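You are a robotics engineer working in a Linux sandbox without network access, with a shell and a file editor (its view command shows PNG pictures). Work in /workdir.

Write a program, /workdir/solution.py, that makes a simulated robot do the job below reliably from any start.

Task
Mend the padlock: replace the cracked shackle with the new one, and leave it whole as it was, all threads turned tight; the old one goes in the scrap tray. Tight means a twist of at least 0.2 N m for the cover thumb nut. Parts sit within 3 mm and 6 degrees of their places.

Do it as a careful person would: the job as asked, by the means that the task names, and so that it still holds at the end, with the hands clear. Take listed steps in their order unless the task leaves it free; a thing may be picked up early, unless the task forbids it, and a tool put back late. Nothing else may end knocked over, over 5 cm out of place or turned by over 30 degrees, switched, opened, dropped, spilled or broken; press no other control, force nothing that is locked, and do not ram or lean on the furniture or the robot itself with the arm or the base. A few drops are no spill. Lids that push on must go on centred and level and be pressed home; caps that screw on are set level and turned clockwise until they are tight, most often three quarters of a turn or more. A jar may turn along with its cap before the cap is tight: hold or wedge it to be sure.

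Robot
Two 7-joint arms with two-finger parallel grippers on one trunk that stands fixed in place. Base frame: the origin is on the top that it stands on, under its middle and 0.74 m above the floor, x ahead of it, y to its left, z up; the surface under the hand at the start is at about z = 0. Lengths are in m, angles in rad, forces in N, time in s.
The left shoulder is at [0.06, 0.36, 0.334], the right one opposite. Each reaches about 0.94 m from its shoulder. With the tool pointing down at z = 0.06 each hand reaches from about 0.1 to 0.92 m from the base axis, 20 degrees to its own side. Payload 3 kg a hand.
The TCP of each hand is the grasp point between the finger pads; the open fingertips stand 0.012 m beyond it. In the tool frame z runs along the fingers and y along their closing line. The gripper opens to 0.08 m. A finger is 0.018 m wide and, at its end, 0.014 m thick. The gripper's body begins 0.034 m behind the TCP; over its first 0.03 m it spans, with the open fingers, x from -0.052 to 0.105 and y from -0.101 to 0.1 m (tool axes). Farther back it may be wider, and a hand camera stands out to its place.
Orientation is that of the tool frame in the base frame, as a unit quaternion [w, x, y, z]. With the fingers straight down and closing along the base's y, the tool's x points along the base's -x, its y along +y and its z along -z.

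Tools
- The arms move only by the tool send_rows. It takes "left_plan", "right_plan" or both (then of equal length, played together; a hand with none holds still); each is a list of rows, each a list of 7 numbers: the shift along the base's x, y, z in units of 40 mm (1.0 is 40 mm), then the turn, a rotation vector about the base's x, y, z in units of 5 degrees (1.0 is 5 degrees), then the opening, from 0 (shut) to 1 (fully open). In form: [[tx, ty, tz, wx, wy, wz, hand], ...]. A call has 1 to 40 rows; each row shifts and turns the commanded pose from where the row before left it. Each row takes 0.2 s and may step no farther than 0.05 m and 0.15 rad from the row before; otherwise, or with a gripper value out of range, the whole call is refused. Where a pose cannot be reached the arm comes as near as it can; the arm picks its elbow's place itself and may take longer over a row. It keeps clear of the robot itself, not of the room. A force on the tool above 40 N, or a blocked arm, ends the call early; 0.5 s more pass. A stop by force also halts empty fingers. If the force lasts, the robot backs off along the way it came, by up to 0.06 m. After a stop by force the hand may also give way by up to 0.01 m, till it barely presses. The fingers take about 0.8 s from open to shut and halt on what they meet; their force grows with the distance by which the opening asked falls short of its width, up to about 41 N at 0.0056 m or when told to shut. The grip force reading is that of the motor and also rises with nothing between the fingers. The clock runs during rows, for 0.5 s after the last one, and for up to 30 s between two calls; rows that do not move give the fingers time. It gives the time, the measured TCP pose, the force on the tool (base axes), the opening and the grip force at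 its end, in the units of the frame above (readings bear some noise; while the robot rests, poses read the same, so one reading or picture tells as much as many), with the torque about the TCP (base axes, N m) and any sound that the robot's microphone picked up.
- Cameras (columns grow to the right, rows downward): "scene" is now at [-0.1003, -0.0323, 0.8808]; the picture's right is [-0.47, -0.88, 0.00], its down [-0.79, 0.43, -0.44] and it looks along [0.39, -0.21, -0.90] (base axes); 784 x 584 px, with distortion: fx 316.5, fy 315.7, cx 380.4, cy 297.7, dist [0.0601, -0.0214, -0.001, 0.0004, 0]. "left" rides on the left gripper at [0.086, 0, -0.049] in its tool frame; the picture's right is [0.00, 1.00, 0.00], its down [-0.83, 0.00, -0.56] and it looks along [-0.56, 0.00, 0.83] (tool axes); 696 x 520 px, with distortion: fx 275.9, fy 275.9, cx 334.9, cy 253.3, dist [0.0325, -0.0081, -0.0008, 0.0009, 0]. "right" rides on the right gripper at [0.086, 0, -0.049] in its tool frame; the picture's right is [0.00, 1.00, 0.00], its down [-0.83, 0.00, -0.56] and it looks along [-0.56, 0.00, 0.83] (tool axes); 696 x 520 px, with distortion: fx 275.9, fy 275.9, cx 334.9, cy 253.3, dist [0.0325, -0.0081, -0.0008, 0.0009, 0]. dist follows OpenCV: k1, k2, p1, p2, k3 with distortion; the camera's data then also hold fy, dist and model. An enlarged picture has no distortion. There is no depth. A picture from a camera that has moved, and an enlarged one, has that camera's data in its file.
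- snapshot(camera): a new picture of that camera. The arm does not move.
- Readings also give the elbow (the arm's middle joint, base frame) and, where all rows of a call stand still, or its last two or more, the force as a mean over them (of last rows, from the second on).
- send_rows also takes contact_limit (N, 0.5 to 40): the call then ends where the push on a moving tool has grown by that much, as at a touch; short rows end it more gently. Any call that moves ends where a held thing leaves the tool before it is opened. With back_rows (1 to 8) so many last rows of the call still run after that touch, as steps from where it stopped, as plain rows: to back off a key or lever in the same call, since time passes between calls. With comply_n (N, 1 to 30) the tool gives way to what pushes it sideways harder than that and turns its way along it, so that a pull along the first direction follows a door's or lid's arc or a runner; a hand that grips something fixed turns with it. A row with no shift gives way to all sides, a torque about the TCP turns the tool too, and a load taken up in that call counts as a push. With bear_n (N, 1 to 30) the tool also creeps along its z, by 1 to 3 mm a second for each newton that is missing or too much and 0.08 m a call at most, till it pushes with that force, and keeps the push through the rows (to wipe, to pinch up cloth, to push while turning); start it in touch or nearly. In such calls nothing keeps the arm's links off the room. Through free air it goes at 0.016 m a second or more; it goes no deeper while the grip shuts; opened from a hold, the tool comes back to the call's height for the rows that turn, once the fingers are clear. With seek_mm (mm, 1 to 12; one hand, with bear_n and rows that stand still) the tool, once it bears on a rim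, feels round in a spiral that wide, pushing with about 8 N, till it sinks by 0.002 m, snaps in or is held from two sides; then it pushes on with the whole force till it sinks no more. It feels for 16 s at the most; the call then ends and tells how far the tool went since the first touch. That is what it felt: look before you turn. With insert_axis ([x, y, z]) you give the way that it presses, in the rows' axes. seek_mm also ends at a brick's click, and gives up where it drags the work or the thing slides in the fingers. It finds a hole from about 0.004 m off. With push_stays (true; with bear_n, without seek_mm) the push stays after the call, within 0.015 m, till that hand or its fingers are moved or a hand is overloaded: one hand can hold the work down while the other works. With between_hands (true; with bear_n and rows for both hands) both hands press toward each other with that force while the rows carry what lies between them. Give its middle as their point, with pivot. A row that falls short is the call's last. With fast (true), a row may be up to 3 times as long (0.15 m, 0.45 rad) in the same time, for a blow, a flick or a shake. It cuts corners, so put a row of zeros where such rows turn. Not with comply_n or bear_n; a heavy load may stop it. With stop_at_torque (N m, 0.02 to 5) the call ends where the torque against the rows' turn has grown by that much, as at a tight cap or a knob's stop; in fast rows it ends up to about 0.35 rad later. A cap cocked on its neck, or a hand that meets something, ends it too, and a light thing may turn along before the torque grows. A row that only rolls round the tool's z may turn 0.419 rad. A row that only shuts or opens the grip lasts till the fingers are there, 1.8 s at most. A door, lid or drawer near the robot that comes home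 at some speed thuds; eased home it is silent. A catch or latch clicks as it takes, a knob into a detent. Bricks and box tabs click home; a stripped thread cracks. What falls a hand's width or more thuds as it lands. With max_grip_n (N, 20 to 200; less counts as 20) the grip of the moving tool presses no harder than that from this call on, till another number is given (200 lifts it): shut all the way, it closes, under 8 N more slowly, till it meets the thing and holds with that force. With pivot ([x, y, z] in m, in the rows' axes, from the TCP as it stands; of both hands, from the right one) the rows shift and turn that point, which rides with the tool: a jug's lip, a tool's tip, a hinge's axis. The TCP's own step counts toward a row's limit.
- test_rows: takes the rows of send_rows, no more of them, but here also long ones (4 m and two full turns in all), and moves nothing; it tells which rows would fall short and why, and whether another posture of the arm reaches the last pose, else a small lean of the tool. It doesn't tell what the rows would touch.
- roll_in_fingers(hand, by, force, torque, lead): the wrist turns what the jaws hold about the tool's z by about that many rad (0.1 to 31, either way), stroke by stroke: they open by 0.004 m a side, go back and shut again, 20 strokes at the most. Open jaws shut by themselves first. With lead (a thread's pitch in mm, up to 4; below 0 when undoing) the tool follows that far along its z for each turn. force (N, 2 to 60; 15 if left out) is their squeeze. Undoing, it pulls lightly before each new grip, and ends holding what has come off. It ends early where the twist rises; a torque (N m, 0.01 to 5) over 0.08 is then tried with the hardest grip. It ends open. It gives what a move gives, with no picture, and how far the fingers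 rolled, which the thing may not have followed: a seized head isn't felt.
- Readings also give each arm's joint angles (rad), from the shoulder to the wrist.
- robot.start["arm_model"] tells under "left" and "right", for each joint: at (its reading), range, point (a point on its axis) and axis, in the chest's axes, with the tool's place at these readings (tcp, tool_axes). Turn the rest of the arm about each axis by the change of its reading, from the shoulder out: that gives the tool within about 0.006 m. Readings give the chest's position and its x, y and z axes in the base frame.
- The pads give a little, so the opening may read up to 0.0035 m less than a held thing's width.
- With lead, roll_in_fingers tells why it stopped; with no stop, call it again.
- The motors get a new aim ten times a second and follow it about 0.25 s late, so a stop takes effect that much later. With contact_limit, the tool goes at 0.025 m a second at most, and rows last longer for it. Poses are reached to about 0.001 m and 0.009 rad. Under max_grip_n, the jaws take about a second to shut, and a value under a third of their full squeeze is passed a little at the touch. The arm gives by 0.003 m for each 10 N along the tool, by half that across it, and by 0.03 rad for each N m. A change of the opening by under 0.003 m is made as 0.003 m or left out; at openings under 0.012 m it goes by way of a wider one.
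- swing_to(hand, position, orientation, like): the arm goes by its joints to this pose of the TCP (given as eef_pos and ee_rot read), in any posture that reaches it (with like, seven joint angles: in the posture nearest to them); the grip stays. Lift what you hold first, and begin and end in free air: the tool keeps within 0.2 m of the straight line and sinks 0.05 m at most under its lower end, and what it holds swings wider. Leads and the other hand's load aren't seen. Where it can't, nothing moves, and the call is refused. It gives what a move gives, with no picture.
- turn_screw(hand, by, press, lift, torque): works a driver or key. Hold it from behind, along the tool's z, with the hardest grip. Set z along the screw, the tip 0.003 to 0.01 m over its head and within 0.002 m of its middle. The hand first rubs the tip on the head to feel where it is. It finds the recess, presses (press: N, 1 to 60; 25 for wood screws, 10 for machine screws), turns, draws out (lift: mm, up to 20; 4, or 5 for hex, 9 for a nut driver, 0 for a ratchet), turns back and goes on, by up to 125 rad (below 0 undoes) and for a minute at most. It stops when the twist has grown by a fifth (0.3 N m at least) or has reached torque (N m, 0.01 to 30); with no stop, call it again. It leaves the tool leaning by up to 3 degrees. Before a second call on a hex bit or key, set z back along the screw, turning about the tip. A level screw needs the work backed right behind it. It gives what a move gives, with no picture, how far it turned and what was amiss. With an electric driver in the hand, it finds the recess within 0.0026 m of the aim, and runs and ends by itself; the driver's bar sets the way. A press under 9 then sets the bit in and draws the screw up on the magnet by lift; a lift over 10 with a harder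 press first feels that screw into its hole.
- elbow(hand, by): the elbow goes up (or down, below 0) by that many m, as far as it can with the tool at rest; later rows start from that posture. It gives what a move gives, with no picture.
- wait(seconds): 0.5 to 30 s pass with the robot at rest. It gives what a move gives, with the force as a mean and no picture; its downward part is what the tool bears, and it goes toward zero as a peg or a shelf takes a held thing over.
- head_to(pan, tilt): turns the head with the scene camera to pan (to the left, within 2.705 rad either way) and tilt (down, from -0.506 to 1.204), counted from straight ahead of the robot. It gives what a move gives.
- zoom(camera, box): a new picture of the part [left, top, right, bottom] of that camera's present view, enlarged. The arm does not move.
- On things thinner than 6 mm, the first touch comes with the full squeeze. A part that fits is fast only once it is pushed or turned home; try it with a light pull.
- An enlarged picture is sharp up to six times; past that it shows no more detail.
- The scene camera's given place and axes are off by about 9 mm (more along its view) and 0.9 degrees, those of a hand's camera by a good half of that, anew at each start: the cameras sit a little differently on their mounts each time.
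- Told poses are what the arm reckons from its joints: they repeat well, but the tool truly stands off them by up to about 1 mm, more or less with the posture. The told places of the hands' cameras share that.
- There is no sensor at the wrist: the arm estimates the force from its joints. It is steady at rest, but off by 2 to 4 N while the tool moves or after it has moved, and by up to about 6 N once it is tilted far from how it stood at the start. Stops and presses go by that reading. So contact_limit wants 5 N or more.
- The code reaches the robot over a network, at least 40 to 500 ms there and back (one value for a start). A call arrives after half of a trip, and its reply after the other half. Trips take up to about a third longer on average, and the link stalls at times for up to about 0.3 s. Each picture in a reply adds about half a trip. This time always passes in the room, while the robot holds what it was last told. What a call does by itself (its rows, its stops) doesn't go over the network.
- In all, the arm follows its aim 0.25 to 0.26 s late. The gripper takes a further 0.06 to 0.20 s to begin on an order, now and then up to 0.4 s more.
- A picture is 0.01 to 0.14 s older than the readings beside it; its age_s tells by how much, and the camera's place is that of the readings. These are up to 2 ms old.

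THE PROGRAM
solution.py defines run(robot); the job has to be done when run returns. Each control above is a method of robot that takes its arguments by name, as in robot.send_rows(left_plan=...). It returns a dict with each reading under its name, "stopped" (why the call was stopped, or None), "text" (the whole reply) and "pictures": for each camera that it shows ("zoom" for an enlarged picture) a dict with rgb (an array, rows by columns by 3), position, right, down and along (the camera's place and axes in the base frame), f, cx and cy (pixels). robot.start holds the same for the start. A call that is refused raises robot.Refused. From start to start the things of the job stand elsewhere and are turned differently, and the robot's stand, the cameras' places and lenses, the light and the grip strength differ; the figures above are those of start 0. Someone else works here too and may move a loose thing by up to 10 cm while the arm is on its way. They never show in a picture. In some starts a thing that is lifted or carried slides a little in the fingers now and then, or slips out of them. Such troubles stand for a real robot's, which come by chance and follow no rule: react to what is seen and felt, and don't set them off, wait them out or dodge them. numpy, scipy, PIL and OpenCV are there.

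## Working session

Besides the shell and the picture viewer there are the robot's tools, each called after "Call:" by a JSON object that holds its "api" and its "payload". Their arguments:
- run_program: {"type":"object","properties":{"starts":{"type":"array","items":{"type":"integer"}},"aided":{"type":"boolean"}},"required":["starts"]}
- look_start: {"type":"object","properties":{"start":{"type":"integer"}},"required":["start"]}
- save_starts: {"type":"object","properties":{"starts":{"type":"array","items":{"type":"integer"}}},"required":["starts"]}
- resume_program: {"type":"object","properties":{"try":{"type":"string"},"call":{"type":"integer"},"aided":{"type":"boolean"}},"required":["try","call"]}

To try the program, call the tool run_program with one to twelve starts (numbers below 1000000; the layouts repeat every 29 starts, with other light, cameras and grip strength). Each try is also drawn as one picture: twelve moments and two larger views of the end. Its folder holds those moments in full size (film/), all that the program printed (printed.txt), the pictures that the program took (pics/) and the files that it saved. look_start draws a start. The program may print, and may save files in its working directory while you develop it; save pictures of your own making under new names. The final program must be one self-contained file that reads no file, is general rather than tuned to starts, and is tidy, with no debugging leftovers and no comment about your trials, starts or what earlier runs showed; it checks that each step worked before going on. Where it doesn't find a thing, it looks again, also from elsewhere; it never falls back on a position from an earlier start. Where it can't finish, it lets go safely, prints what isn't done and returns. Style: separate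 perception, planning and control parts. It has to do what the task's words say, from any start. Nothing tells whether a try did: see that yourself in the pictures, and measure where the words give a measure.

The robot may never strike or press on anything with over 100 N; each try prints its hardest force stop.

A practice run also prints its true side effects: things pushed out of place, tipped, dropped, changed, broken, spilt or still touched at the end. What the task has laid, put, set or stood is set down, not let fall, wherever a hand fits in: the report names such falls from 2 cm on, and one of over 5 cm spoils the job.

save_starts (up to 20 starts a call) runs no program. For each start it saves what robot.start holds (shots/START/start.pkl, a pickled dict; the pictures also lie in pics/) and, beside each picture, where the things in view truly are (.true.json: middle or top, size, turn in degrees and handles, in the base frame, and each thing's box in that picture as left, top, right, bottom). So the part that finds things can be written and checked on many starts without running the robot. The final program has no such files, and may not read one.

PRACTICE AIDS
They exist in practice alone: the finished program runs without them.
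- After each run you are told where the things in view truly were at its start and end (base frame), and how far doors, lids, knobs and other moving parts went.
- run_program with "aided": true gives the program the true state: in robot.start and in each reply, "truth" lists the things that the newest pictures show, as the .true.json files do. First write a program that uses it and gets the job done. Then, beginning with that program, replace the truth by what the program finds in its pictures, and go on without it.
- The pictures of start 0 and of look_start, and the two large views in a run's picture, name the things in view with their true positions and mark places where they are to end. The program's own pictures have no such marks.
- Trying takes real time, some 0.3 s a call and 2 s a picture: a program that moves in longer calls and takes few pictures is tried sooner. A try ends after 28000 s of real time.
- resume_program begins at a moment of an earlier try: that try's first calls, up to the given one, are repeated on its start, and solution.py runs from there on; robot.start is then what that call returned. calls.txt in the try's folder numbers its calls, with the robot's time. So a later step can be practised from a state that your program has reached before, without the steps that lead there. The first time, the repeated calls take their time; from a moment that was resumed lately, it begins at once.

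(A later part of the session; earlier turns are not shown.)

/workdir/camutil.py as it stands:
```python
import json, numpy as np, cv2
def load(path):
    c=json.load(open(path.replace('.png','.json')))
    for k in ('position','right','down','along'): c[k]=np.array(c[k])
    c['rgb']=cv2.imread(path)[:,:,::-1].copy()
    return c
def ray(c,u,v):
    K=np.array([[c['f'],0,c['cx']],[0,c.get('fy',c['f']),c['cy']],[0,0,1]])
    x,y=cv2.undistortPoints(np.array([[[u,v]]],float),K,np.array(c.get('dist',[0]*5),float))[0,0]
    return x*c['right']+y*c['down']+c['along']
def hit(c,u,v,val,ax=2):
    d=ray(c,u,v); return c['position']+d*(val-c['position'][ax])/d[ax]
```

View /workdir/m.png

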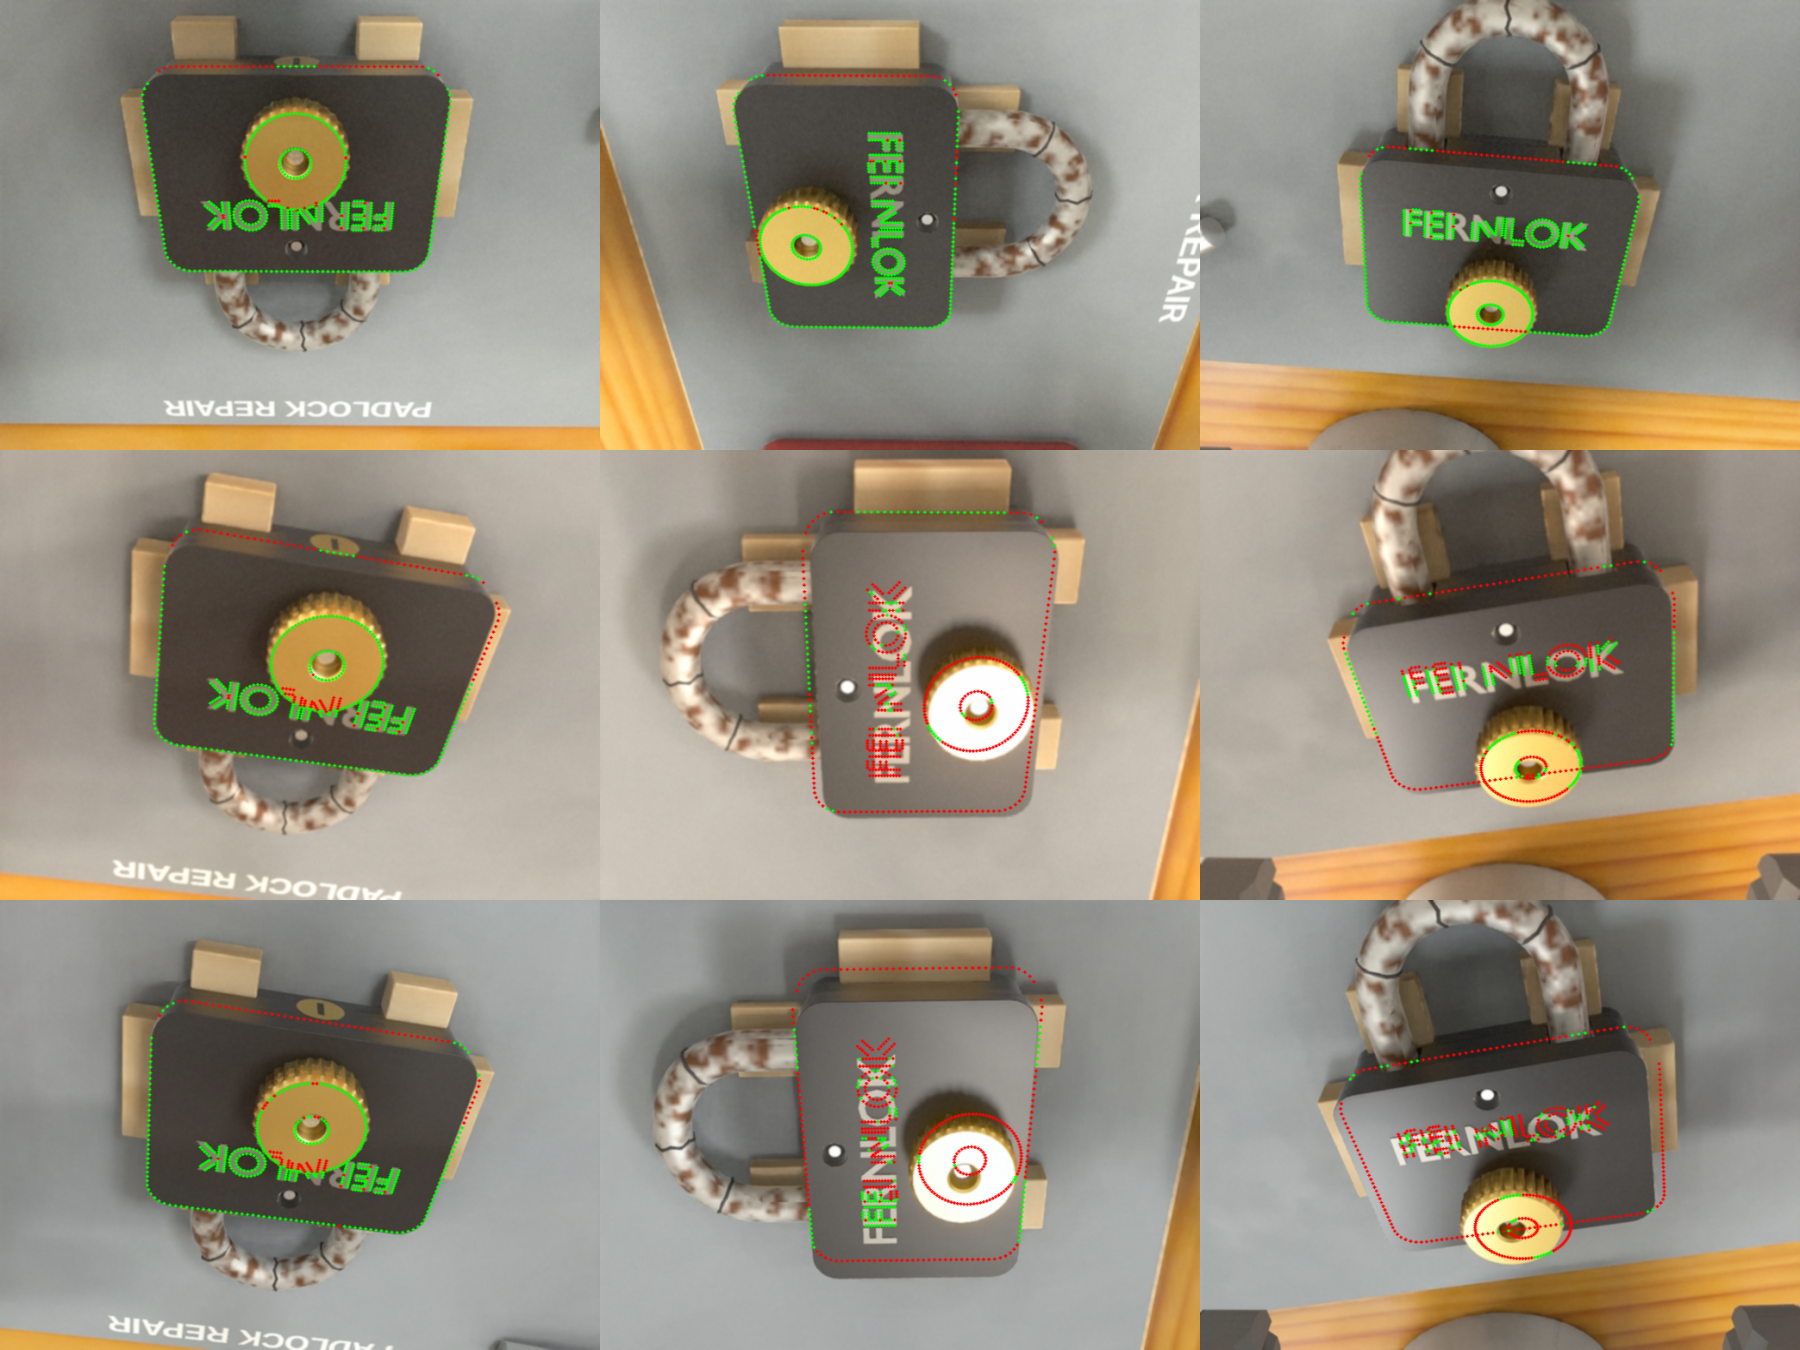

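```bash
cd /workdir; ls; ls runs; wc -l src/*.py; cat src/00_head.py src/10_geometry.py
```

```text
camutil.py
dev.py
lib0.py
m.png
m2.png
m_scene.png
mont.py
pics
runs
shots
solution.py
src
start0
tab.py
002_start1
004_start1
005_start1
006_start1
007_start1
008_start1
009_start1
010_start1
011_start16
011_start17
011_start19
011_start2
011_start21
011_start26
   19 src/00_head.py
   61 src/10_geometry.py
  542 src/20_perception.py
  622 total
"""Mend a padlock: replace its cracked shackle with the new one.

The thumb nut is unscrewed and the cover lifted off, both are laid on the repair board, the old
shackle goes into the scrap tray, the new one into the case, and cover and nut go back on.

The parts of this file, in order:
  geometry     poses and their arithmetic
  perception   models of the parts, a search for them in pictures and a fit to their edges
  planning     where to grip a part and where to lay it down, clear of everything else
  control      the motions of an arm
  the job      the steps, each checked before the next
"""

from dataclasses import dataclass

import cv2
import numpy as np
from scipy.spatial.transform import Rotation

# ---------------------------------------------------------------------------------------------
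# Geometry: poses are 4 x 4 matrices, lengths are in metres, angles in radians
# ---------------------------------------------------------------------------------------------

MM = 0.001
UP = np.array([0.0, 0.0, 1.0])


def pose(position=(0, 0, 0), yaw=0.0, rotation=None):
    T = np.eye(4)
    T[:3, :3] = Rotation.from_rotvec([0, 0, yaw]).as_matrix() if rotation is None else rotation
    T[:3, 3] = position
    return T


def twist(v):
    """The pose of a shift v[:3] and a rotation vector v[3:]."""
    return pose(v[:3], rotation=Rotation.from_rotvec(v[3:]).as_matrix())


def inverse(T):
    return pose(-T[:3, :3].T @ T[:3, 3], rotation=T[:3, :3].T)


def apply(T, points):
    return np.asarray(points, float) @ T[:3, :3].T + T[:3, 3]


def shifted(T, shift):
    return pose(T[:3, 3] + shift, rotation=T[:3, :3])


def at_height(T, z):
    return shifted(T, (z - T[2, 3]) * UP)


def yaw_of(T):
    return np.arctan2(T[1, 0], T[0, 0])


def tilt_of(T):
    """The angle between the pose's z axis and the vertical, whichever side is up."""
    return np.arccos(min(1.0, abs(T[2, 2])))


def levelled(T):
    return pose(T[:3, 3], yaw_of(T))


def wrapped(angle):
    return (angle + np.pi) % (2 * np.pi) - np.pi


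def unit(v):
    return v / np.maximum(np.linalg.norm(v, axis=-1, keepdims=True), 1e-12)


def gap_between(A, B):
    """The distance and the angle between two poses."""
    turn = Rotation.from_matrix(A[:3, :3].T @ B[:3, :3]).magnitude()
    return np.linalg.norm(A[:3, 3] - B[:3, 3]), turn
```

```bash
cd /workdir; cat src/20_perception.py; cat dev.py; cat lib0.py
```

```text
# ---------------------------------------------------------------------------------------------
# Perception: pictures
# ---------------------------------------------------------------------------------------------


class View:
    """A picture and its camera. `told` is the camera's pose as the robot reports it."""

    def __init__(self, picture, correction=None):
        axes = np.stack([picture["right"], picture["down"], picture["along"]], axis=1)
        self.told = pose(picture["position"], rotation=Rotation.from_matrix(axes).as_matrix())
        self.camera = self.told if correction is None else self.told @ correction
        self.focal = np.array([picture["f"], picture.get("fy", picture["f"])], float)
        self.centre = np.array([picture["cx"], picture["cy"]], float)
        self.distortion = np.array(picture.get("dist", np.zeros(5)), float)
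        self.rgb = cv2.GaussianBlur(np.asarray(picture["rgb"], np.float32), (0, 0), 0.9)
        self.size = np.array(self.rgb.shape[1::-1])

    def project(self, points, camera=None):
        q = apply(inverse(self.camera if camera is None else camera), points)
        depth = np.maximum(q[..., 2], 1e-3)
        x, y = np.clip(q[..., 0] / depth, -2, 2), np.clip(q[..., 1] / depth, -2, 2)
        k1, k2, p1, p2, k3 = self.distortion
        r2 = x * x + y * y
        near = np.minimum(r2, 3.0)
        radial = 1 + near * (k1 + near * (k2 + near * k3))
        u = x * radial + 2 * p1 * x * y + p2 * (r2 + 2 * x * x)
        v = y * radial + 2 * p2 * x * y + p1 * (r2 + 2 * y * y)
        return np.stack([u, v], axis=-1) * self.focal + self.centre

    def shows(self, pixels, margin=2):
        return np.all((pixels >= margin) & (pixels <= self.size - 1 - margin), axis=-1)

    def pixels_per_metre(self, point):
        return self.focal[0] / max(apply(inverse(self.camera), point)[2], 0.02)

    def colours_at(self, points):
        return sample(self.rgb, self.project(points)[None])[0]


def sample(image, pixels):
    pixels = pixels.astype(np.float32)
    return cv2.remap(image, pixels[..., 0], pixels[..., 1], cv2.INTER_LINEAR,
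                     borderMode=cv2.BORDER_REPLICATE)


class TopView:
    """A picture redrawn from above on the plane at height z; rows follow x, columns y."""

    def __init__(self, view, low, high, z, step=MM):
        self.low, self.z, self.step = np.array(low[:2], float), z, step
        x, y = np.meshgrid(np.arange(low[0], high[0], step), np.arange(low[1], high[1], step),
                           indexing="ij")
        pixels = view.project(np.stack([x, y, np.full_like(x, z)], axis=-1))
        blur = 0.4 * step * view.pixels_per_metre([x.mean(), y.mean(), z])
        self.rgb = sample(cv2.GaussianBlur(view.rgb, (0, 0), max(blur, 0.3)), pixels)
        self.seen = view.shows(pixels)

    def point(self, row, column):
        return np.array([*(self.low + self.step * np.array([row, column])), self.z])

    def matches(self, feature, marks, yaws, count):
        """The best places of a pattern, as (score, pose). `marks` pairs points with weights."""
        feature = np.where(self.seen, feature, 0).astype(np.float32)
        points = np.concatenate([p for p, _ in marks])
        weights = np.concatenate([np.full(len(p), w / len(p)) for p, w in marks])
        half = int(np.linalg.norm(points[:, :2], axis=1).max() / self.step) + 2
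        best = np.full(feature.shape, -np.inf, np.float32)
        best_yaw = np.zeros(feature.shape)
        for yaw in yaws:
            cells = np.rint(apply(pose(yaw=yaw), points)[:, :2] / self.step).astype(int) + half
            kernel = np.zeros((2 * half + 1, 2 * half + 1), np.float32)
            np.add.at(kernel, tuple(cells.T), weights)
            score = cv2.filter2D(feature, -1, kernel, borderType=cv2.BORDER_CONSTANT)
            best_yaw[score > best] = yaw
            best = np.maximum(best, score)
        found = []
        for _ in range(count):
            row, column = np.unravel_index(np.argmax(best), best.shape)
            found.append((float(best[row, column]),
                          pose(self.point(row, column), best_yaw[row, column])))
            cv2.circle(best, (int(column), int(row)), int(12 * MM / self.step), -1e9, -1)
        return found


def ramp(value, low, high):
    """0 at `low`, 1 at `high`, linear between them."""
    return np.clip((value - low) / (high - low), 0, 1)


def brightness(rgb):
    return np.log(rgb.mean(axis=-1) + 25)


def colour_ratios(rgb):
    """Green over red and blue over green."""
    red, green, blue = np.moveaxis(rgb + 4, -1, 0)
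    return green / red, blue / green


def brassiness(rgb):
    green, blue = colour_ratios(rgb)
    return ramp(green, 0.60, 0.70) * ramp(blue, 0.68, 0.52) * ramp(rgb[..., 0], 35, 60)


def redness(rgb):
    green, blue = colour_ratios(rgb)
    return ramp(green, 0.60, 0.45) * ramp(blue, 0.55, 0.70)


def greyness(rgb):
    return ramp((rgb[..., 2] + 4) / (rgb[..., 0] + 4), 0.45, 0.62)


def disc(diameter):
    return cv2.getStructuringElement(cv2.MORPH_ELLIPSE, (diameter, diameter))


# ---------------------------------------------------------------------------------------------
# Perception: models of the parts
#
# In a part's frame x points to the shackle's bow, y to the long leg and z up, as in the whole
# lock. The origin is the middle of the top face, or for a shackle the centre of its bow.
# ---------------------------------------------------------------------------------------------


@dataclass
class Edges:
    """Points on a part's edges, the way along the edge and the way to its brighter side."""

    points: np.ndarray
    along: np.ndarray
    bright: np.ndarray
    signed: np.ndarray    # False where either side may be the brighter one
    telling: np.ndarray   # True on the edges by which the part is recognised

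    @staticmethod
    def of(points, along, bright, signed=True, telling=True):
        n = len(points)
        return Edges(points, np.broadcast_to(along, (n, 3)), np.broadcast_to(bright, (n, 3)),
                     np.full(n, signed), np.full(n, telling))

    @staticmethod
    def joined(parts):
        return Edges(*(np.concatenate(column) for column in zip(*(vars(p).values() for p in parts))))

    def where(self, keep):
        return Edges(*(column[keep] for column in vars(self).values()))


def line(start, end, spacing=MM):
    start, end = np.array(start, float), np.array(end, float)
    n = max(1, round(np.linalg.norm(end - start) / spacing))
    return start + (end - start) * ((np.arange(n) + 0.5) / n)[:, None]


def arc(centre, radius, start=0.0, end=2 * np.pi, spacing=MM):
    """Points on a level arc, and their outward directions."""
    n = max(3, round(radius * (end - start) / spacing))
    angles = start + (end - start) * (np.arange(n) + 0.5) / n
    outward = np.stack([np.cos(angles), np.sin(angles), np.zeros(n)], axis=1)
    return np.array(centre) + radius * outward, outward


def rounded_rectangle(half_x, half_y, radius, spacing=1.5 * MM):
    """Points on the outline of a level rounded rectangle, and their outward directions."""
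    points, outward = [], []
    for quarter in range(4):
        turn = pose(yaw=quarter * np.pi / 2)
        a, b = (half_x, half_y) if quarter % 2 == 0 else (half_y, half_x)
        side = line((a, radius - b, 0), (a, b - radius, 0), spacing)
        corner, radial = arc((a - radius, b - radius, 0), radius, 0, np.pi / 2, spacing)
        points.append(apply(turn, np.concatenate([side, corner])))
        outward.append(apply(turn, np.concatenate([np.tile([1, 0, 0], (len(side), 1)), radial])))
    return np.concatenate(points), np.concatenate(outward)


def grid(low, high, spacing, z=0.0):
    """Points that fill a level rectangle, its border included."""
    axes = [np.linspace(a, b, int(np.ceil((b - a) / spacing)) + 1) for a, b in zip(low, high)]
    x, y = np.meshgrid(*axes)
    return np.stack([x.ravel(), y.ravel(), np.full(x.size, z)], axis=1)


def dark_slab_outline(half_x, half_y, radius, thickness, eye):
    """A dark slab's silhouette: the top rim on the far sides, the bottom rim on the near ones."""
    points, outward = rounded_rectangle(half_x, half_y, radius)
    near = np.sum((eye - points) * outward, axis=1) > 0
    points = points - thickness * near[:, None] * UP
    return Edges.of(points, np.cross(UP, outward), outward, telling=False), near


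def bright_stroke(start, end, width, spacing=0.8 * MM):
    points = line(start, end, spacing)
    along = unit(np.subtract(end, start))
    sides = (np.cross(UP, along), -np.cross(UP, along))
    return Edges.joined([Edges.of(points + side * width / 2, along, -side) for side in sides])


class Part:
    """What the search and the fit need to know of a part."""

    name = ""
    rest_height = 0.0     # of the origin over the surface that the part lies on
    size = 0.0            # the radius of a sphere round `middle` that holds the part
    middle = np.zeros(3)
    yaws = np.radians(np.arange(-180, 180, 5))
    edge_step = 0.12      # the least step in shade that counts as an edge
    least_support = 0.5   # the share of telling edges that has to be seen

    def shade(self, view, T):
        """The picture in which the part's edges are looked for."""
        return brightness(view.rgb)

    def variants(self, T):
        """The poses that a place found from above may stand for."""
        return [T]


class Nut(Part):
    name = "thumb nut"
    radius, face_radius, hole_radius, height = 13 * MM, 12 * MM, 3.7 * MM, 13 * MM
    rest_height = height
    size = 17 * MM
    middle = np.array([0, 0, -height / 2])
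    yaws = [0.0]
    least_support = 0.6

    def edges(self, eye):
        rim, outward = arc((0, 0, 0), self.face_radius, spacing=0.8 * MM)
        hole, radial = arc((0, 0, 0), self.hole_radius, spacing=0.8 * MM)
        return Edges.joined([Edges.of(rim, np.cross(UP, outward), -outward),
                             Edges.of(hole, np.cross(UP, radial), radial, telling=False)])

    def shade(self, view, T):
        face = np.median(view.colours_at(apply(T, arc((0, 0, 0), 8 * MM)[0])), axis=0)
        unlike = np.linalg.norm(view.rgb - face, axis=-1) / (np.linalg.norm(face) + 20)
        return -0.5 * np.tanh(unlike / 0.2)

    def pattern(self, top):
        face = np.concatenate([arc((0, 0, 0), r * MM)[0] for r in (6, 8, 10.5)])
        return brassiness(top.rgb), [(face, 1), (arc((0, 0, 0), 16 * MM)[0], -0.6),
                                     (arc((0, 0, 0), 1.5 * MM)[0], -0.2)]

    def body(self):
        ring = np.concatenate([arc((0, 0, 0), r * MM, spacing=3 * MM)[0] for r in (4, 9, 13)])
        return np.concatenate([ring, ring - self.height * UP])


class Cover(Part):
    name = "cover"
    half_x, half_y, corner, thickness = 28 * MM, 38 * MM, 7 * MM, 8 * MM
    rest_height = thickness
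    size = 47 * MM
    middle = np.array([0, 0, -thickness / 2])
    # The straight strokes of the raised lettering: from (x, y), to (x, y) and width, in mm.
    strokes = [(5.2, 25.3, 13.7, 25.3, 1.8), (13.15, 24.2, 13.15, 21.5, 1.5),
               (9.85, 24.2, 9.85, 21.6, 1.5), (5.2, 19.5, 13.7, 19.5, 1.8),
               (13.15, 18.4, 13.15, 15.4, 1.5), (9.85, 18.4, 9.85, 15.6, 1.5),
               (5.75, 18.4, 5.75, 15.3, 1.5), (5.2, 13.3, 13.7, 13.3, 1.8),
               (5.2, 6.2, 11.5, 6.2, 1.7), (7.4, -0.55, 13.7, -0.55, 1.7),
               (11.6, 4.4, 7.3, 1.3, 1.7), (6.7, -3.3, 13.7, -3.3, 1.8),
               (5.75, -4.4, 5.75, -8.0, 1.5), (5.2, -19.4, 13.7, -19.4, 1.8),
               (10.6, -21.6, 13.4, -24.2, 1.7), (8.5, -21.7, 5.6, -24.7, 1.8)]
    relief = 0.5 * MM

    def __init__(self):
        parts = [bright_stroke((a * MM, b * MM, self.relief), (c * MM, d * MM, self.relief), w * MM)
                 for a, b, c, d, w in self.strokes]
        for radius, side in ((4.6 * MM, -1), (2.85 * MM, 1)):
            ring, outward = arc((9.45 * MM, -12.8 * MM, self.relief), radius)
            parts.append(Edges.of(ring, np.cross(UP, outward), side * outward))
        self.lettering = Edges.joined(parts)

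    def edges(self, eye):
        outline, _ = dark_slab_outline(self.half_x, self.half_y, self.corner, self.thickness, eye)
        return Edges.joined([self.lettering, outline])

    def pattern(self, top):
        light = brightness(top.rgb)
        light = light - np.median(light[top.seen])
        inside = np.concatenate([grid((-24 * MM, -33 * MM), (1 * MM, 33 * MM), 2 * MM),
                                 grid((17 * MM, -33 * MM), (24 * MM, 33 * MM), 2 * MM)])
        rim, _ = rounded_rectangle(self.half_x - 2 * MM, self.half_y - 2 * MM, self.corner)
        around, _ = rounded_rectangle(self.half_x + 4 * MM, self.half_y + 4 * MM, self.corner)
        letters = self.lettering.points + 0.9 * MM * self.lettering.bright
        return ramp(light, -0.1, -0.7), [(inside, 0.7), (rim, 0.6), (around, -0.7), (letters, -0.3)]

    def variants(self, T):
        return [T, T @ pose(yaw=np.pi)]

    def body(self):
        top = grid((-self.half_x, -self.half_y), (self.half_x, self.half_y), 4 * MM)
        return np.concatenate([top, top - self.thickness * UP])


class Case(Part):
    name = "case"
    half_x, half_y, corner, thickness = 27 * MM, 37 * MM, 6 * MM, 16 * MM
    rest_height = thickness
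    size = 47 * MM
    stud = np.array([-11 * MM, 0, 17 * MM])
    pin = np.array([20.3 * MM, 0, 7 * MM])

    def edges(self, eye):
        outline, near = dark_slab_outline(self.half_x, self.half_y, self.corner, 0, eye)
        x, y = outline.points[:, 0], np.abs(outline.points[:, 1])
        groove = (x > 0) & (y > 14 * MM) & (y < 30 * MM)
        bar = [bright_stroke((8.5 * MM, -15 * MM, 0), (8.5 * MM, 15 * MM, 0), 9 * MM),
               bright_stroke((4.6 * MM, 0, 0), (12.4 * MM, 0, 0), 32.5 * MM, 0.5 * MM)]
        return Edges.joined(bar + [outline.where(~near & ~groove)])

    def shade(self, view, T):
        return brightness(view.rgb) + 0.5 * brassiness(view.rgb)

    def body(self):
        top = grid((-self.half_x, -self.half_y), (self.half_x, self.half_y), 4 * MM)
        posts = [arc(self.stud, 3 * MM)[0], arc(self.pin, 2.5 * MM)[0]]
        return np.concatenate([top, *posts])


class Shackle(Part):
    """A U of round wire. Polished wire shows as a band that mirrors what is above the horizon."""

    bow, wire, long_leg, short_leg = 22 * MM, 5 * MM, 62 * MM, 48 * MM
    rest_height = wire
    size = 52 * MM
    middle = np.array([-17 * MM, 0, 0])
    horizon = -0.25       # the sine of the lowest mirrored ray that is still bright

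    def __init__(self, name, polished):
        self.name, self.polished = name, polished
        self.least_support = 0.55 if polished else 0.45
        self.up = UP
        bow, radial = arc((0, 0, 0), self.bow, -np.pi / 2, np.pi / 2, 1.5 * MM)
        long = line((-self.long_leg, self.bow, 0), (0, self.bow, 0), 1.5 * MM)
        short = line((-self.short_leg, -self.bow, 0), (0, -self.bow, 0), 1.5 * MM)
        self.axis = np.concatenate([bow, long, short])
        self.outward = np.concatenate([radial, np.tile([0, 1, 0], (len(long), 1)),
                                       np.tile([0, -1, 0], (len(short), 1))])
        self.ends = np.array([[-self.long_leg, self.bow, 0], [-self.short_leg, -self.bow, 0]])

    def edges(self, eye):
        along = np.cross(UP, self.outward)
        sight = unit(eye - self.axis)
        across = sight - along * np.sum(sight * along, axis=1, keepdims=True)
        reach = np.linalg.norm(across, axis=1)
        facing = across / reach[:, None]
        side = np.cross(along, facing)
        parts = []
        for sign in (1, -1):
            angle = np.full(len(along), np.pi / 2)
            if self.polished:
                lean = np.arctan2(sign * side[:, 2], facing[:, 2])
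                mirrored = np.arccos(np.clip(self.horizon / reach, -1, 1))
                angle = np.clip((lean + mirrored) / 2, 0, np.pi / 2)
            normal = np.cos(angle)[:, None] * facing + sign * np.sin(angle)[:, None] * side
            parts.append(Edges.of(self.axis + self.wire * normal, along, -sign * side,
                                  signed=self.polished))
        for end in self.ends:
            lean = np.arctan2(eye[1] - end[1], eye[2] - end[2])
            angles = lean / 2 + np.linspace(-0.55, 0.55, 9)
            normal = np.stack([np.zeros(9), np.sin(angles), np.cos(angles)], axis=1)
            parts.append(Edges.of(end + self.wire * normal, np.cross([1, 0, 0], normal), [1, 0, 0],
                                  signed=self.polished))
        return Edges.joined(parts)

    def shade(self, view, T):
        if self.polished:
            return np.log(view.rgb[..., 2] + 40)
        return brightness(view.rgb)

    def pattern(self, top):
        blue = cv2.GaussianBlur(np.log(top.rgb[..., 2] + 40), (0, 0), 1.0)
        if not self.polished:
            blue = cv2.morphologyEx(blue, cv2.MORPH_CLOSE, disc(5))
        ridge = ramp(cv2.morphologyEx(blue, cv2.MORPH_TOPHAT, disc(15)), 0.05, 0.45)
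        beside = np.concatenate([self.axis + s * 9 * MM * self.outward for s in (1, -1)])
        beyond = np.concatenate([line(e - [4 * MM, 0, 0], e - [12 * MM, 0, 0]) for e in self.ends])
        return ridge, [(self.axis, 1), (beside, -0.7), (beyond, -0.2)]

    def body(self):
        offsets = (self.outward, -self.outward, UP, -UP)
        return np.concatenate([self.axis + self.wire * offset for offset in offsets])


NUT, COVER, CASE = Nut(), Cover(), Case()
NEW_SHACKLE = Shackle("new shackle", polished=True)
OLD_SHACKLE = Shackle("cracked shackle", polished=False)

# Where the parts sit in the whole lock, in the frame of its case.
SEAT = {
    COVER: pose((0, 0, COVER.thickness)),
    NUT: pose((CASE.stud[0], 0, COVER.thickness + NUT.height)),
    NEW_SHACKLE: pose((42 * MM, 0, -6 * MM)),
    OLD_SHACKLE: pose((42 * MM, 0, -6 * MM)),
}

BOARD_TOP = 11 * MM
BOARD_HALF = np.array([0.10, 0.24])
CASE_ON_BOARD = pose((-22 * MM, 0, CASE.rest_height))


# ---------------------------------------------------------------------------------------------
# Perception: fitting models to the edges in pictures
# ---------------------------------------------------------------------------------------------

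# How far a fit may move a part: along its x, y and z, and about these axes.
FREE = np.array([0.02, 0.02, 0.02, 0.3, 0.3, 0.3])
LYING = np.array([0.02, 0.02, 1e-5, 1e-4, 1e-4, 0.3])
REACHES = np.array([4, 4, 3, 2, 1.5, 1, 0.7, 0.7]) * MM


@dataclass
class Match:
    """Edge points of one part in one view, with the picture's edges that belong to them."""

    edges: Edges
    pixels: np.ndarray
    normals: np.ndarray
    weights: np.ndarray
    scale: float          # pixels per metre


def match_edges(view, camera, part, T, shade, reach):
    """Look across each of the part's edges, `reach` far, for the likeliest edge of the picture."""
    edges = part.edges(apply(inverse(T), camera[:3, 3]))
    pixels = view.project(apply(T, edges.points), camera)
    keep = view.shows(pixels, 4)
    edges, pixels = edges.where(keep), pixels[keep]
    scale = view.pixels_per_metre(T[:3, 3])
    if len(pixels) == 0:
        return Match(edges, pixels, pixels, np.zeros(0), scale)
    along = unit(view.project(apply(T, edges.points + 0.2 * MM * edges.along), camera) - pixels)
    bright = view.project(apply(T, edges.points + 0.2 * MM * edges.bright), camera) - pixels
    normals = along[:, ::-1] * [1, -1]
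    normals *= np.where(np.sum(normals * bright, axis=1) < 0, -1, 1)[:, None]

    radius = max(2, int(round(reach * scale)))
    offsets = np.arange(-radius - 3, radius + 4)
    across = pixels[:, None] + offsets[None, :, None] * normals[:, None]
    profile = np.mean([sample(shade, across + s * along[:, None]) for s in (-1.5, 0, 1.5)], axis=0)
    steps = 0.75 * (profile[:, 4:] - profile[:, :-4] + profile[:, 3:-1] - profile[:, 1:-3])
    steps = np.where(edges.signed[:, None], steps, np.abs(steps))
    before, here, after = steps[:, :-2], steps[:, 1:-1], steps[:, 2:]
    offsets = offsets[3:-3]
    merit = np.where((here >= before) & (here > after) & (here > part.edge_step), here, 0)
    best = np.argmax(np.sqrt(merit) * np.exp(-0.7 * (offsets / radius) ** 2), axis=1)
    pick = np.arange(len(best)), best
    curve = np.minimum(before[pick] - 2 * here[pick] + after[pick], -1e-6)
    offset = offsets[best] + np.clip(0.5 * (before[pick] - after[pick]) / curve, -0.5, 0.5)
    weights = np.minimum(merit[pick] / (2.5 * part.edge_step), 1)
    return Match(edges, pixels + offset[:, None] * normals, normals, weights, scale)


def misfit(view, camera, T, match):
    """How far each edge point lies from its edge in the picture, in metres."""
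    pixels = view.project(apply(T, match.edges.points), camera)
    return np.sum((pixels - match.pixels) * match.normals, axis=1) / match.scale


def adjust(sightings, scene, spread, reaches=REACHES):
    """Fit parameters to pictures, and tell which share of each sighting's edges was found.

    `sightings` pairs views with parts; `scene(x)` gives for each the pose of the camera and that
    of the part; `spread` is how far each parameter is expected to lie from zero.
    """
    x = np.zeros(len(spread))
    for stage, reach in enumerate(reaches):
        poses = scene(x)
        if stage in (0, len(reaches) // 2):
            shades = [part.shade(view, T) for (view, part), (_, T) in zip(sightings, poses)]
        matches = [match_edges(view, camera, part, T, shade, reach)
                   for (view, part), (camera, T), shade in zip(sightings, poses, shades)]
        weights = np.concatenate([m.weights for m in matches])
        softness = np.concatenate([np.full(len(m.weights), max(0.35 * reach, 0.7 / m.scale))
                                   for m in matches])

        def errors(v):
            return np.concatenate([misfit(view, camera, T, m) for (view, _), (camera, T), m
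                                   in zip(sightings, scene(v), matches)])

        error = errors(x)
        slope = np.stack([(errors(x + 1e-5 * e) - error) / 1e-5 for e in np.eye(len(x))], axis=1)
        step = np.zeros(len(x))
        for _ in range(5):
            trust = weights / (1 + ((error + slope @ step) / softness) ** 2) ** 2 / (3 * softness) ** 2
            normal = slope.T @ (trust[:, None] * slope) + np.diag(spread ** -2.0)
            step = -np.linalg.solve(normal, slope.T @ (trust * error) + x / spread ** 2)
        x = x + step
    support = []
    for (view, _), (camera, T), m in zip(sightings, scene(x), matches):
        close = np.abs(misfit(view, camera, T, m)) < max(0.6 * MM, 1.2 / m.scale)
        found = (close & (m.weights > 0))[m.edges.telling]
        support.append(found.mean() if len(found) > 30 else 0.0)
    return x, support


@dataclass
class Fit:
    pose: np.ndarray
    support: float


def fit_part(views, part, guess, spread=FREE, reaches=REACHES):
    """The pose of one part that fits its edges in these views."""
    pivot = pose(part.middle)

    def placed(x):
        return guess @ pivot @ twist(x) @ inverse(pivot)

    x, support = adjust([(view, part) for view in views],
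                        lambda x: [(view.camera, placed(x)) for view in views], spread, reaches)
    return Fit(placed(x), float(np.mean(support)))


def search_part(view, part, low, high, surface=BOARD_TOP, count=3, yaws=None):
    """Places in a region where the picture looks like the part lying on a surface."""
    border = part.size + 10 * MM
    top = TopView(view, np.array(low[:2]) - border, np.array(high[:2]) + border,
                  surface + part.rest_height)
    if top.seen.mean() < 0.05:
        return []
    feature, marks = part.pattern(top)
    return top.matches(feature, marks, part.yaws if yaws is None else yaws, count)


def calibrate(views, nut, cover):
    """Find how a hand's camera really sits, from views of the whole lock from several sides.

    Returns the camera's correction, the poses of nut and cover, and the support of the fit.
    """
    def parts(x):
        return shifted(nut, [*x[6:8], 0]), cover @ pose([*x[8:10], 0], x[10])

    def scene(x):
        return [(view.camera @ twist(x[:6]), T) for view in views for T in parts(x)]

    spread = np.array([0.005] * 3 + [0.01] * 3 + [0.01] * 4 + [0.05])
    x, support = adjust([(view, part) for view in views for part in (NUT, COVER)], scene, spread,
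                        REACHES[3:])
    return twist(x[:6]), *parts(x), support
import glob, json, numpy as np, cv2
src=''.join(open(f).read()+'\n\n' for f in sorted(glob.glob('/workdir/src/[0-3]*.py')))
exec(compile(src,'src','exec'))
from camutil import load
def V(f,corr=None): return View(load(f),corr)
def draw(view,items,gamma=0.7):
    im=(255*(np.clip(view.rgb,0,255)/255)**gamma).astype(np.uint8)[:,:,::-1].copy()
    for part,T in items:
        m=match_edges(view,view.camera,part,T,part.shade(view,T),0.7*MM)
        if len(m.weights)==0: continue
        e=misfit(view,view.camera,T,m); px=view.project(apply(T,m.edges.points))
        for p,w,r in zip(px,m.weights,e):
            cv2.circle(im,tuple(np.rint(p*8).astype(int)),10,(0,255,0) if w>0 and abs(r)<max(0.6*MM,1.2/m.scale) else (0,0,255),-1,cv2.LINE_AA,3)
    return im
def sheet(ims,cols=3,w=600,out='/workdir/m.png'):
    h=int(w*0.75); ims=[cv2.resize(i,(w,h),interpolation=cv2.INTER_AREA) for i in ims]
    while len(ims)%cols: ims.append(np.zeros_like(ims[0]))
    cv2.imwrite(out,np.vstack([np.hstack(ims[i:i+cols]) for i in range(0,len(ims),cols)]))
def ps(T):
    return '%s yaw %.1f tilt %.1f'%((T[:3,3]*1000).round(2),np.degrees(yaw_of(T)),np.degrees(tilt_of(T)))
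import numpy as np
from scipy.spatial.transform import Rotation as Rot
DOWN = np.diag([-1.,1.,-1.])
def yawR(deg): return Rot.from_euler('z',deg,degrees=True).as_matrix()@DOWN
def quatR(q): return Rot.from_quat([q[1],q[2],q[3],q[0]]).as_matrix()
class Arm:
    def __init__(s,robot,side):
        s.r=robot; s.side=side; s.upd(robot.start); s.g=min(1,robot.start[side+'_finger_gap']/0.08)
    def upd(s,r):
        s.last=r; s.p=np.array(r[s.side+'_eef_pos']); s.R=quatR(r[s.side+'_ee_rot'])
    def rows(s,p,R=None,g=None,step=0.04,astep=0.14,p0=None,R0=None,turn=None):
        p0=s.p if p0 is None else p0; R0=s.R if R0 is None else R0
        R=R0 if R is None else R; g=s.g if g is None else g
        d=np.array(p)-p0; w=Rot.from_matrix(R@R0.T).as_rotvec() if turn is None else np.array([0,0,np.radians(turn)])
        n=int(max(1,np.ceil(np.linalg.norm(d)/step),np.ceil(np.linalg.norm(w)/astep)))
        return [[*(d/n/0.04).tolist(),*(np.degrees(w)/n/5).tolist(),g]]*n
    def send(s,rows,**k):
        r=s.r.send_rows(**{s.side+'_plan':rows},**k); s.g=rows[-1][6]
        return s.show(r)
    def show(s,r):
        s.upd(r)
        print(s.side,'t',r['time'],'p',s.p,'rv',np.degrees(Rot.from_matrix(s.R@DOWN.T).as_rotvec()).round(1),'F',r[s.side+'_wrist_force'],'M',r[s.side+'_moment'],'gap',r[s.side+'_finger_gap'],r[s.side+'_gripper_force'],'q',r[s.side+'_joint angles'],r['stopped'], [l for l in r['text'].split('head pan')[1].split('\n')[1:] if 'so far' not in l])
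        return r
    def go(s,p,R=None,g=None,step=0.04,turn=None,**k): return s.send(s.rows(p,R,g,step,turn=turn),**k)
    def test(s,rows): return s.r.test_rows(**{s.side+'_plan':rows})

def zoom_at(robot,A,pt,half):
    c=robot.start['pictures'].get(A.side) if 'pictures' in robot.start else None
    loc=A.R.T@(np.array(pt)-A.p)-np.array([0.086,0,-0.049])
    z=loc@np.array([-0.562,0,0.827]); u=335+276*loc[1]/z; v=253+276*(loc@np.array([-0.827,0,-0.562]))/z
    h=276*half/z
    box=[int(max(0,u-h*4/3)),int(max(0,v-h)),int(min(696,u+h*4/3)),int(min(520,v+h))]
    return robot.zoom(camera=A.side,box=box)
def tr(r,*names):
    for t in r.get('truth',[]):
        if t['name'] in names: print('   TRUTH',t['name'],t.get('centre'),t.get('size'),t.get('yaw'),t.get('tilt'),t.get('foot_top_z'))
```

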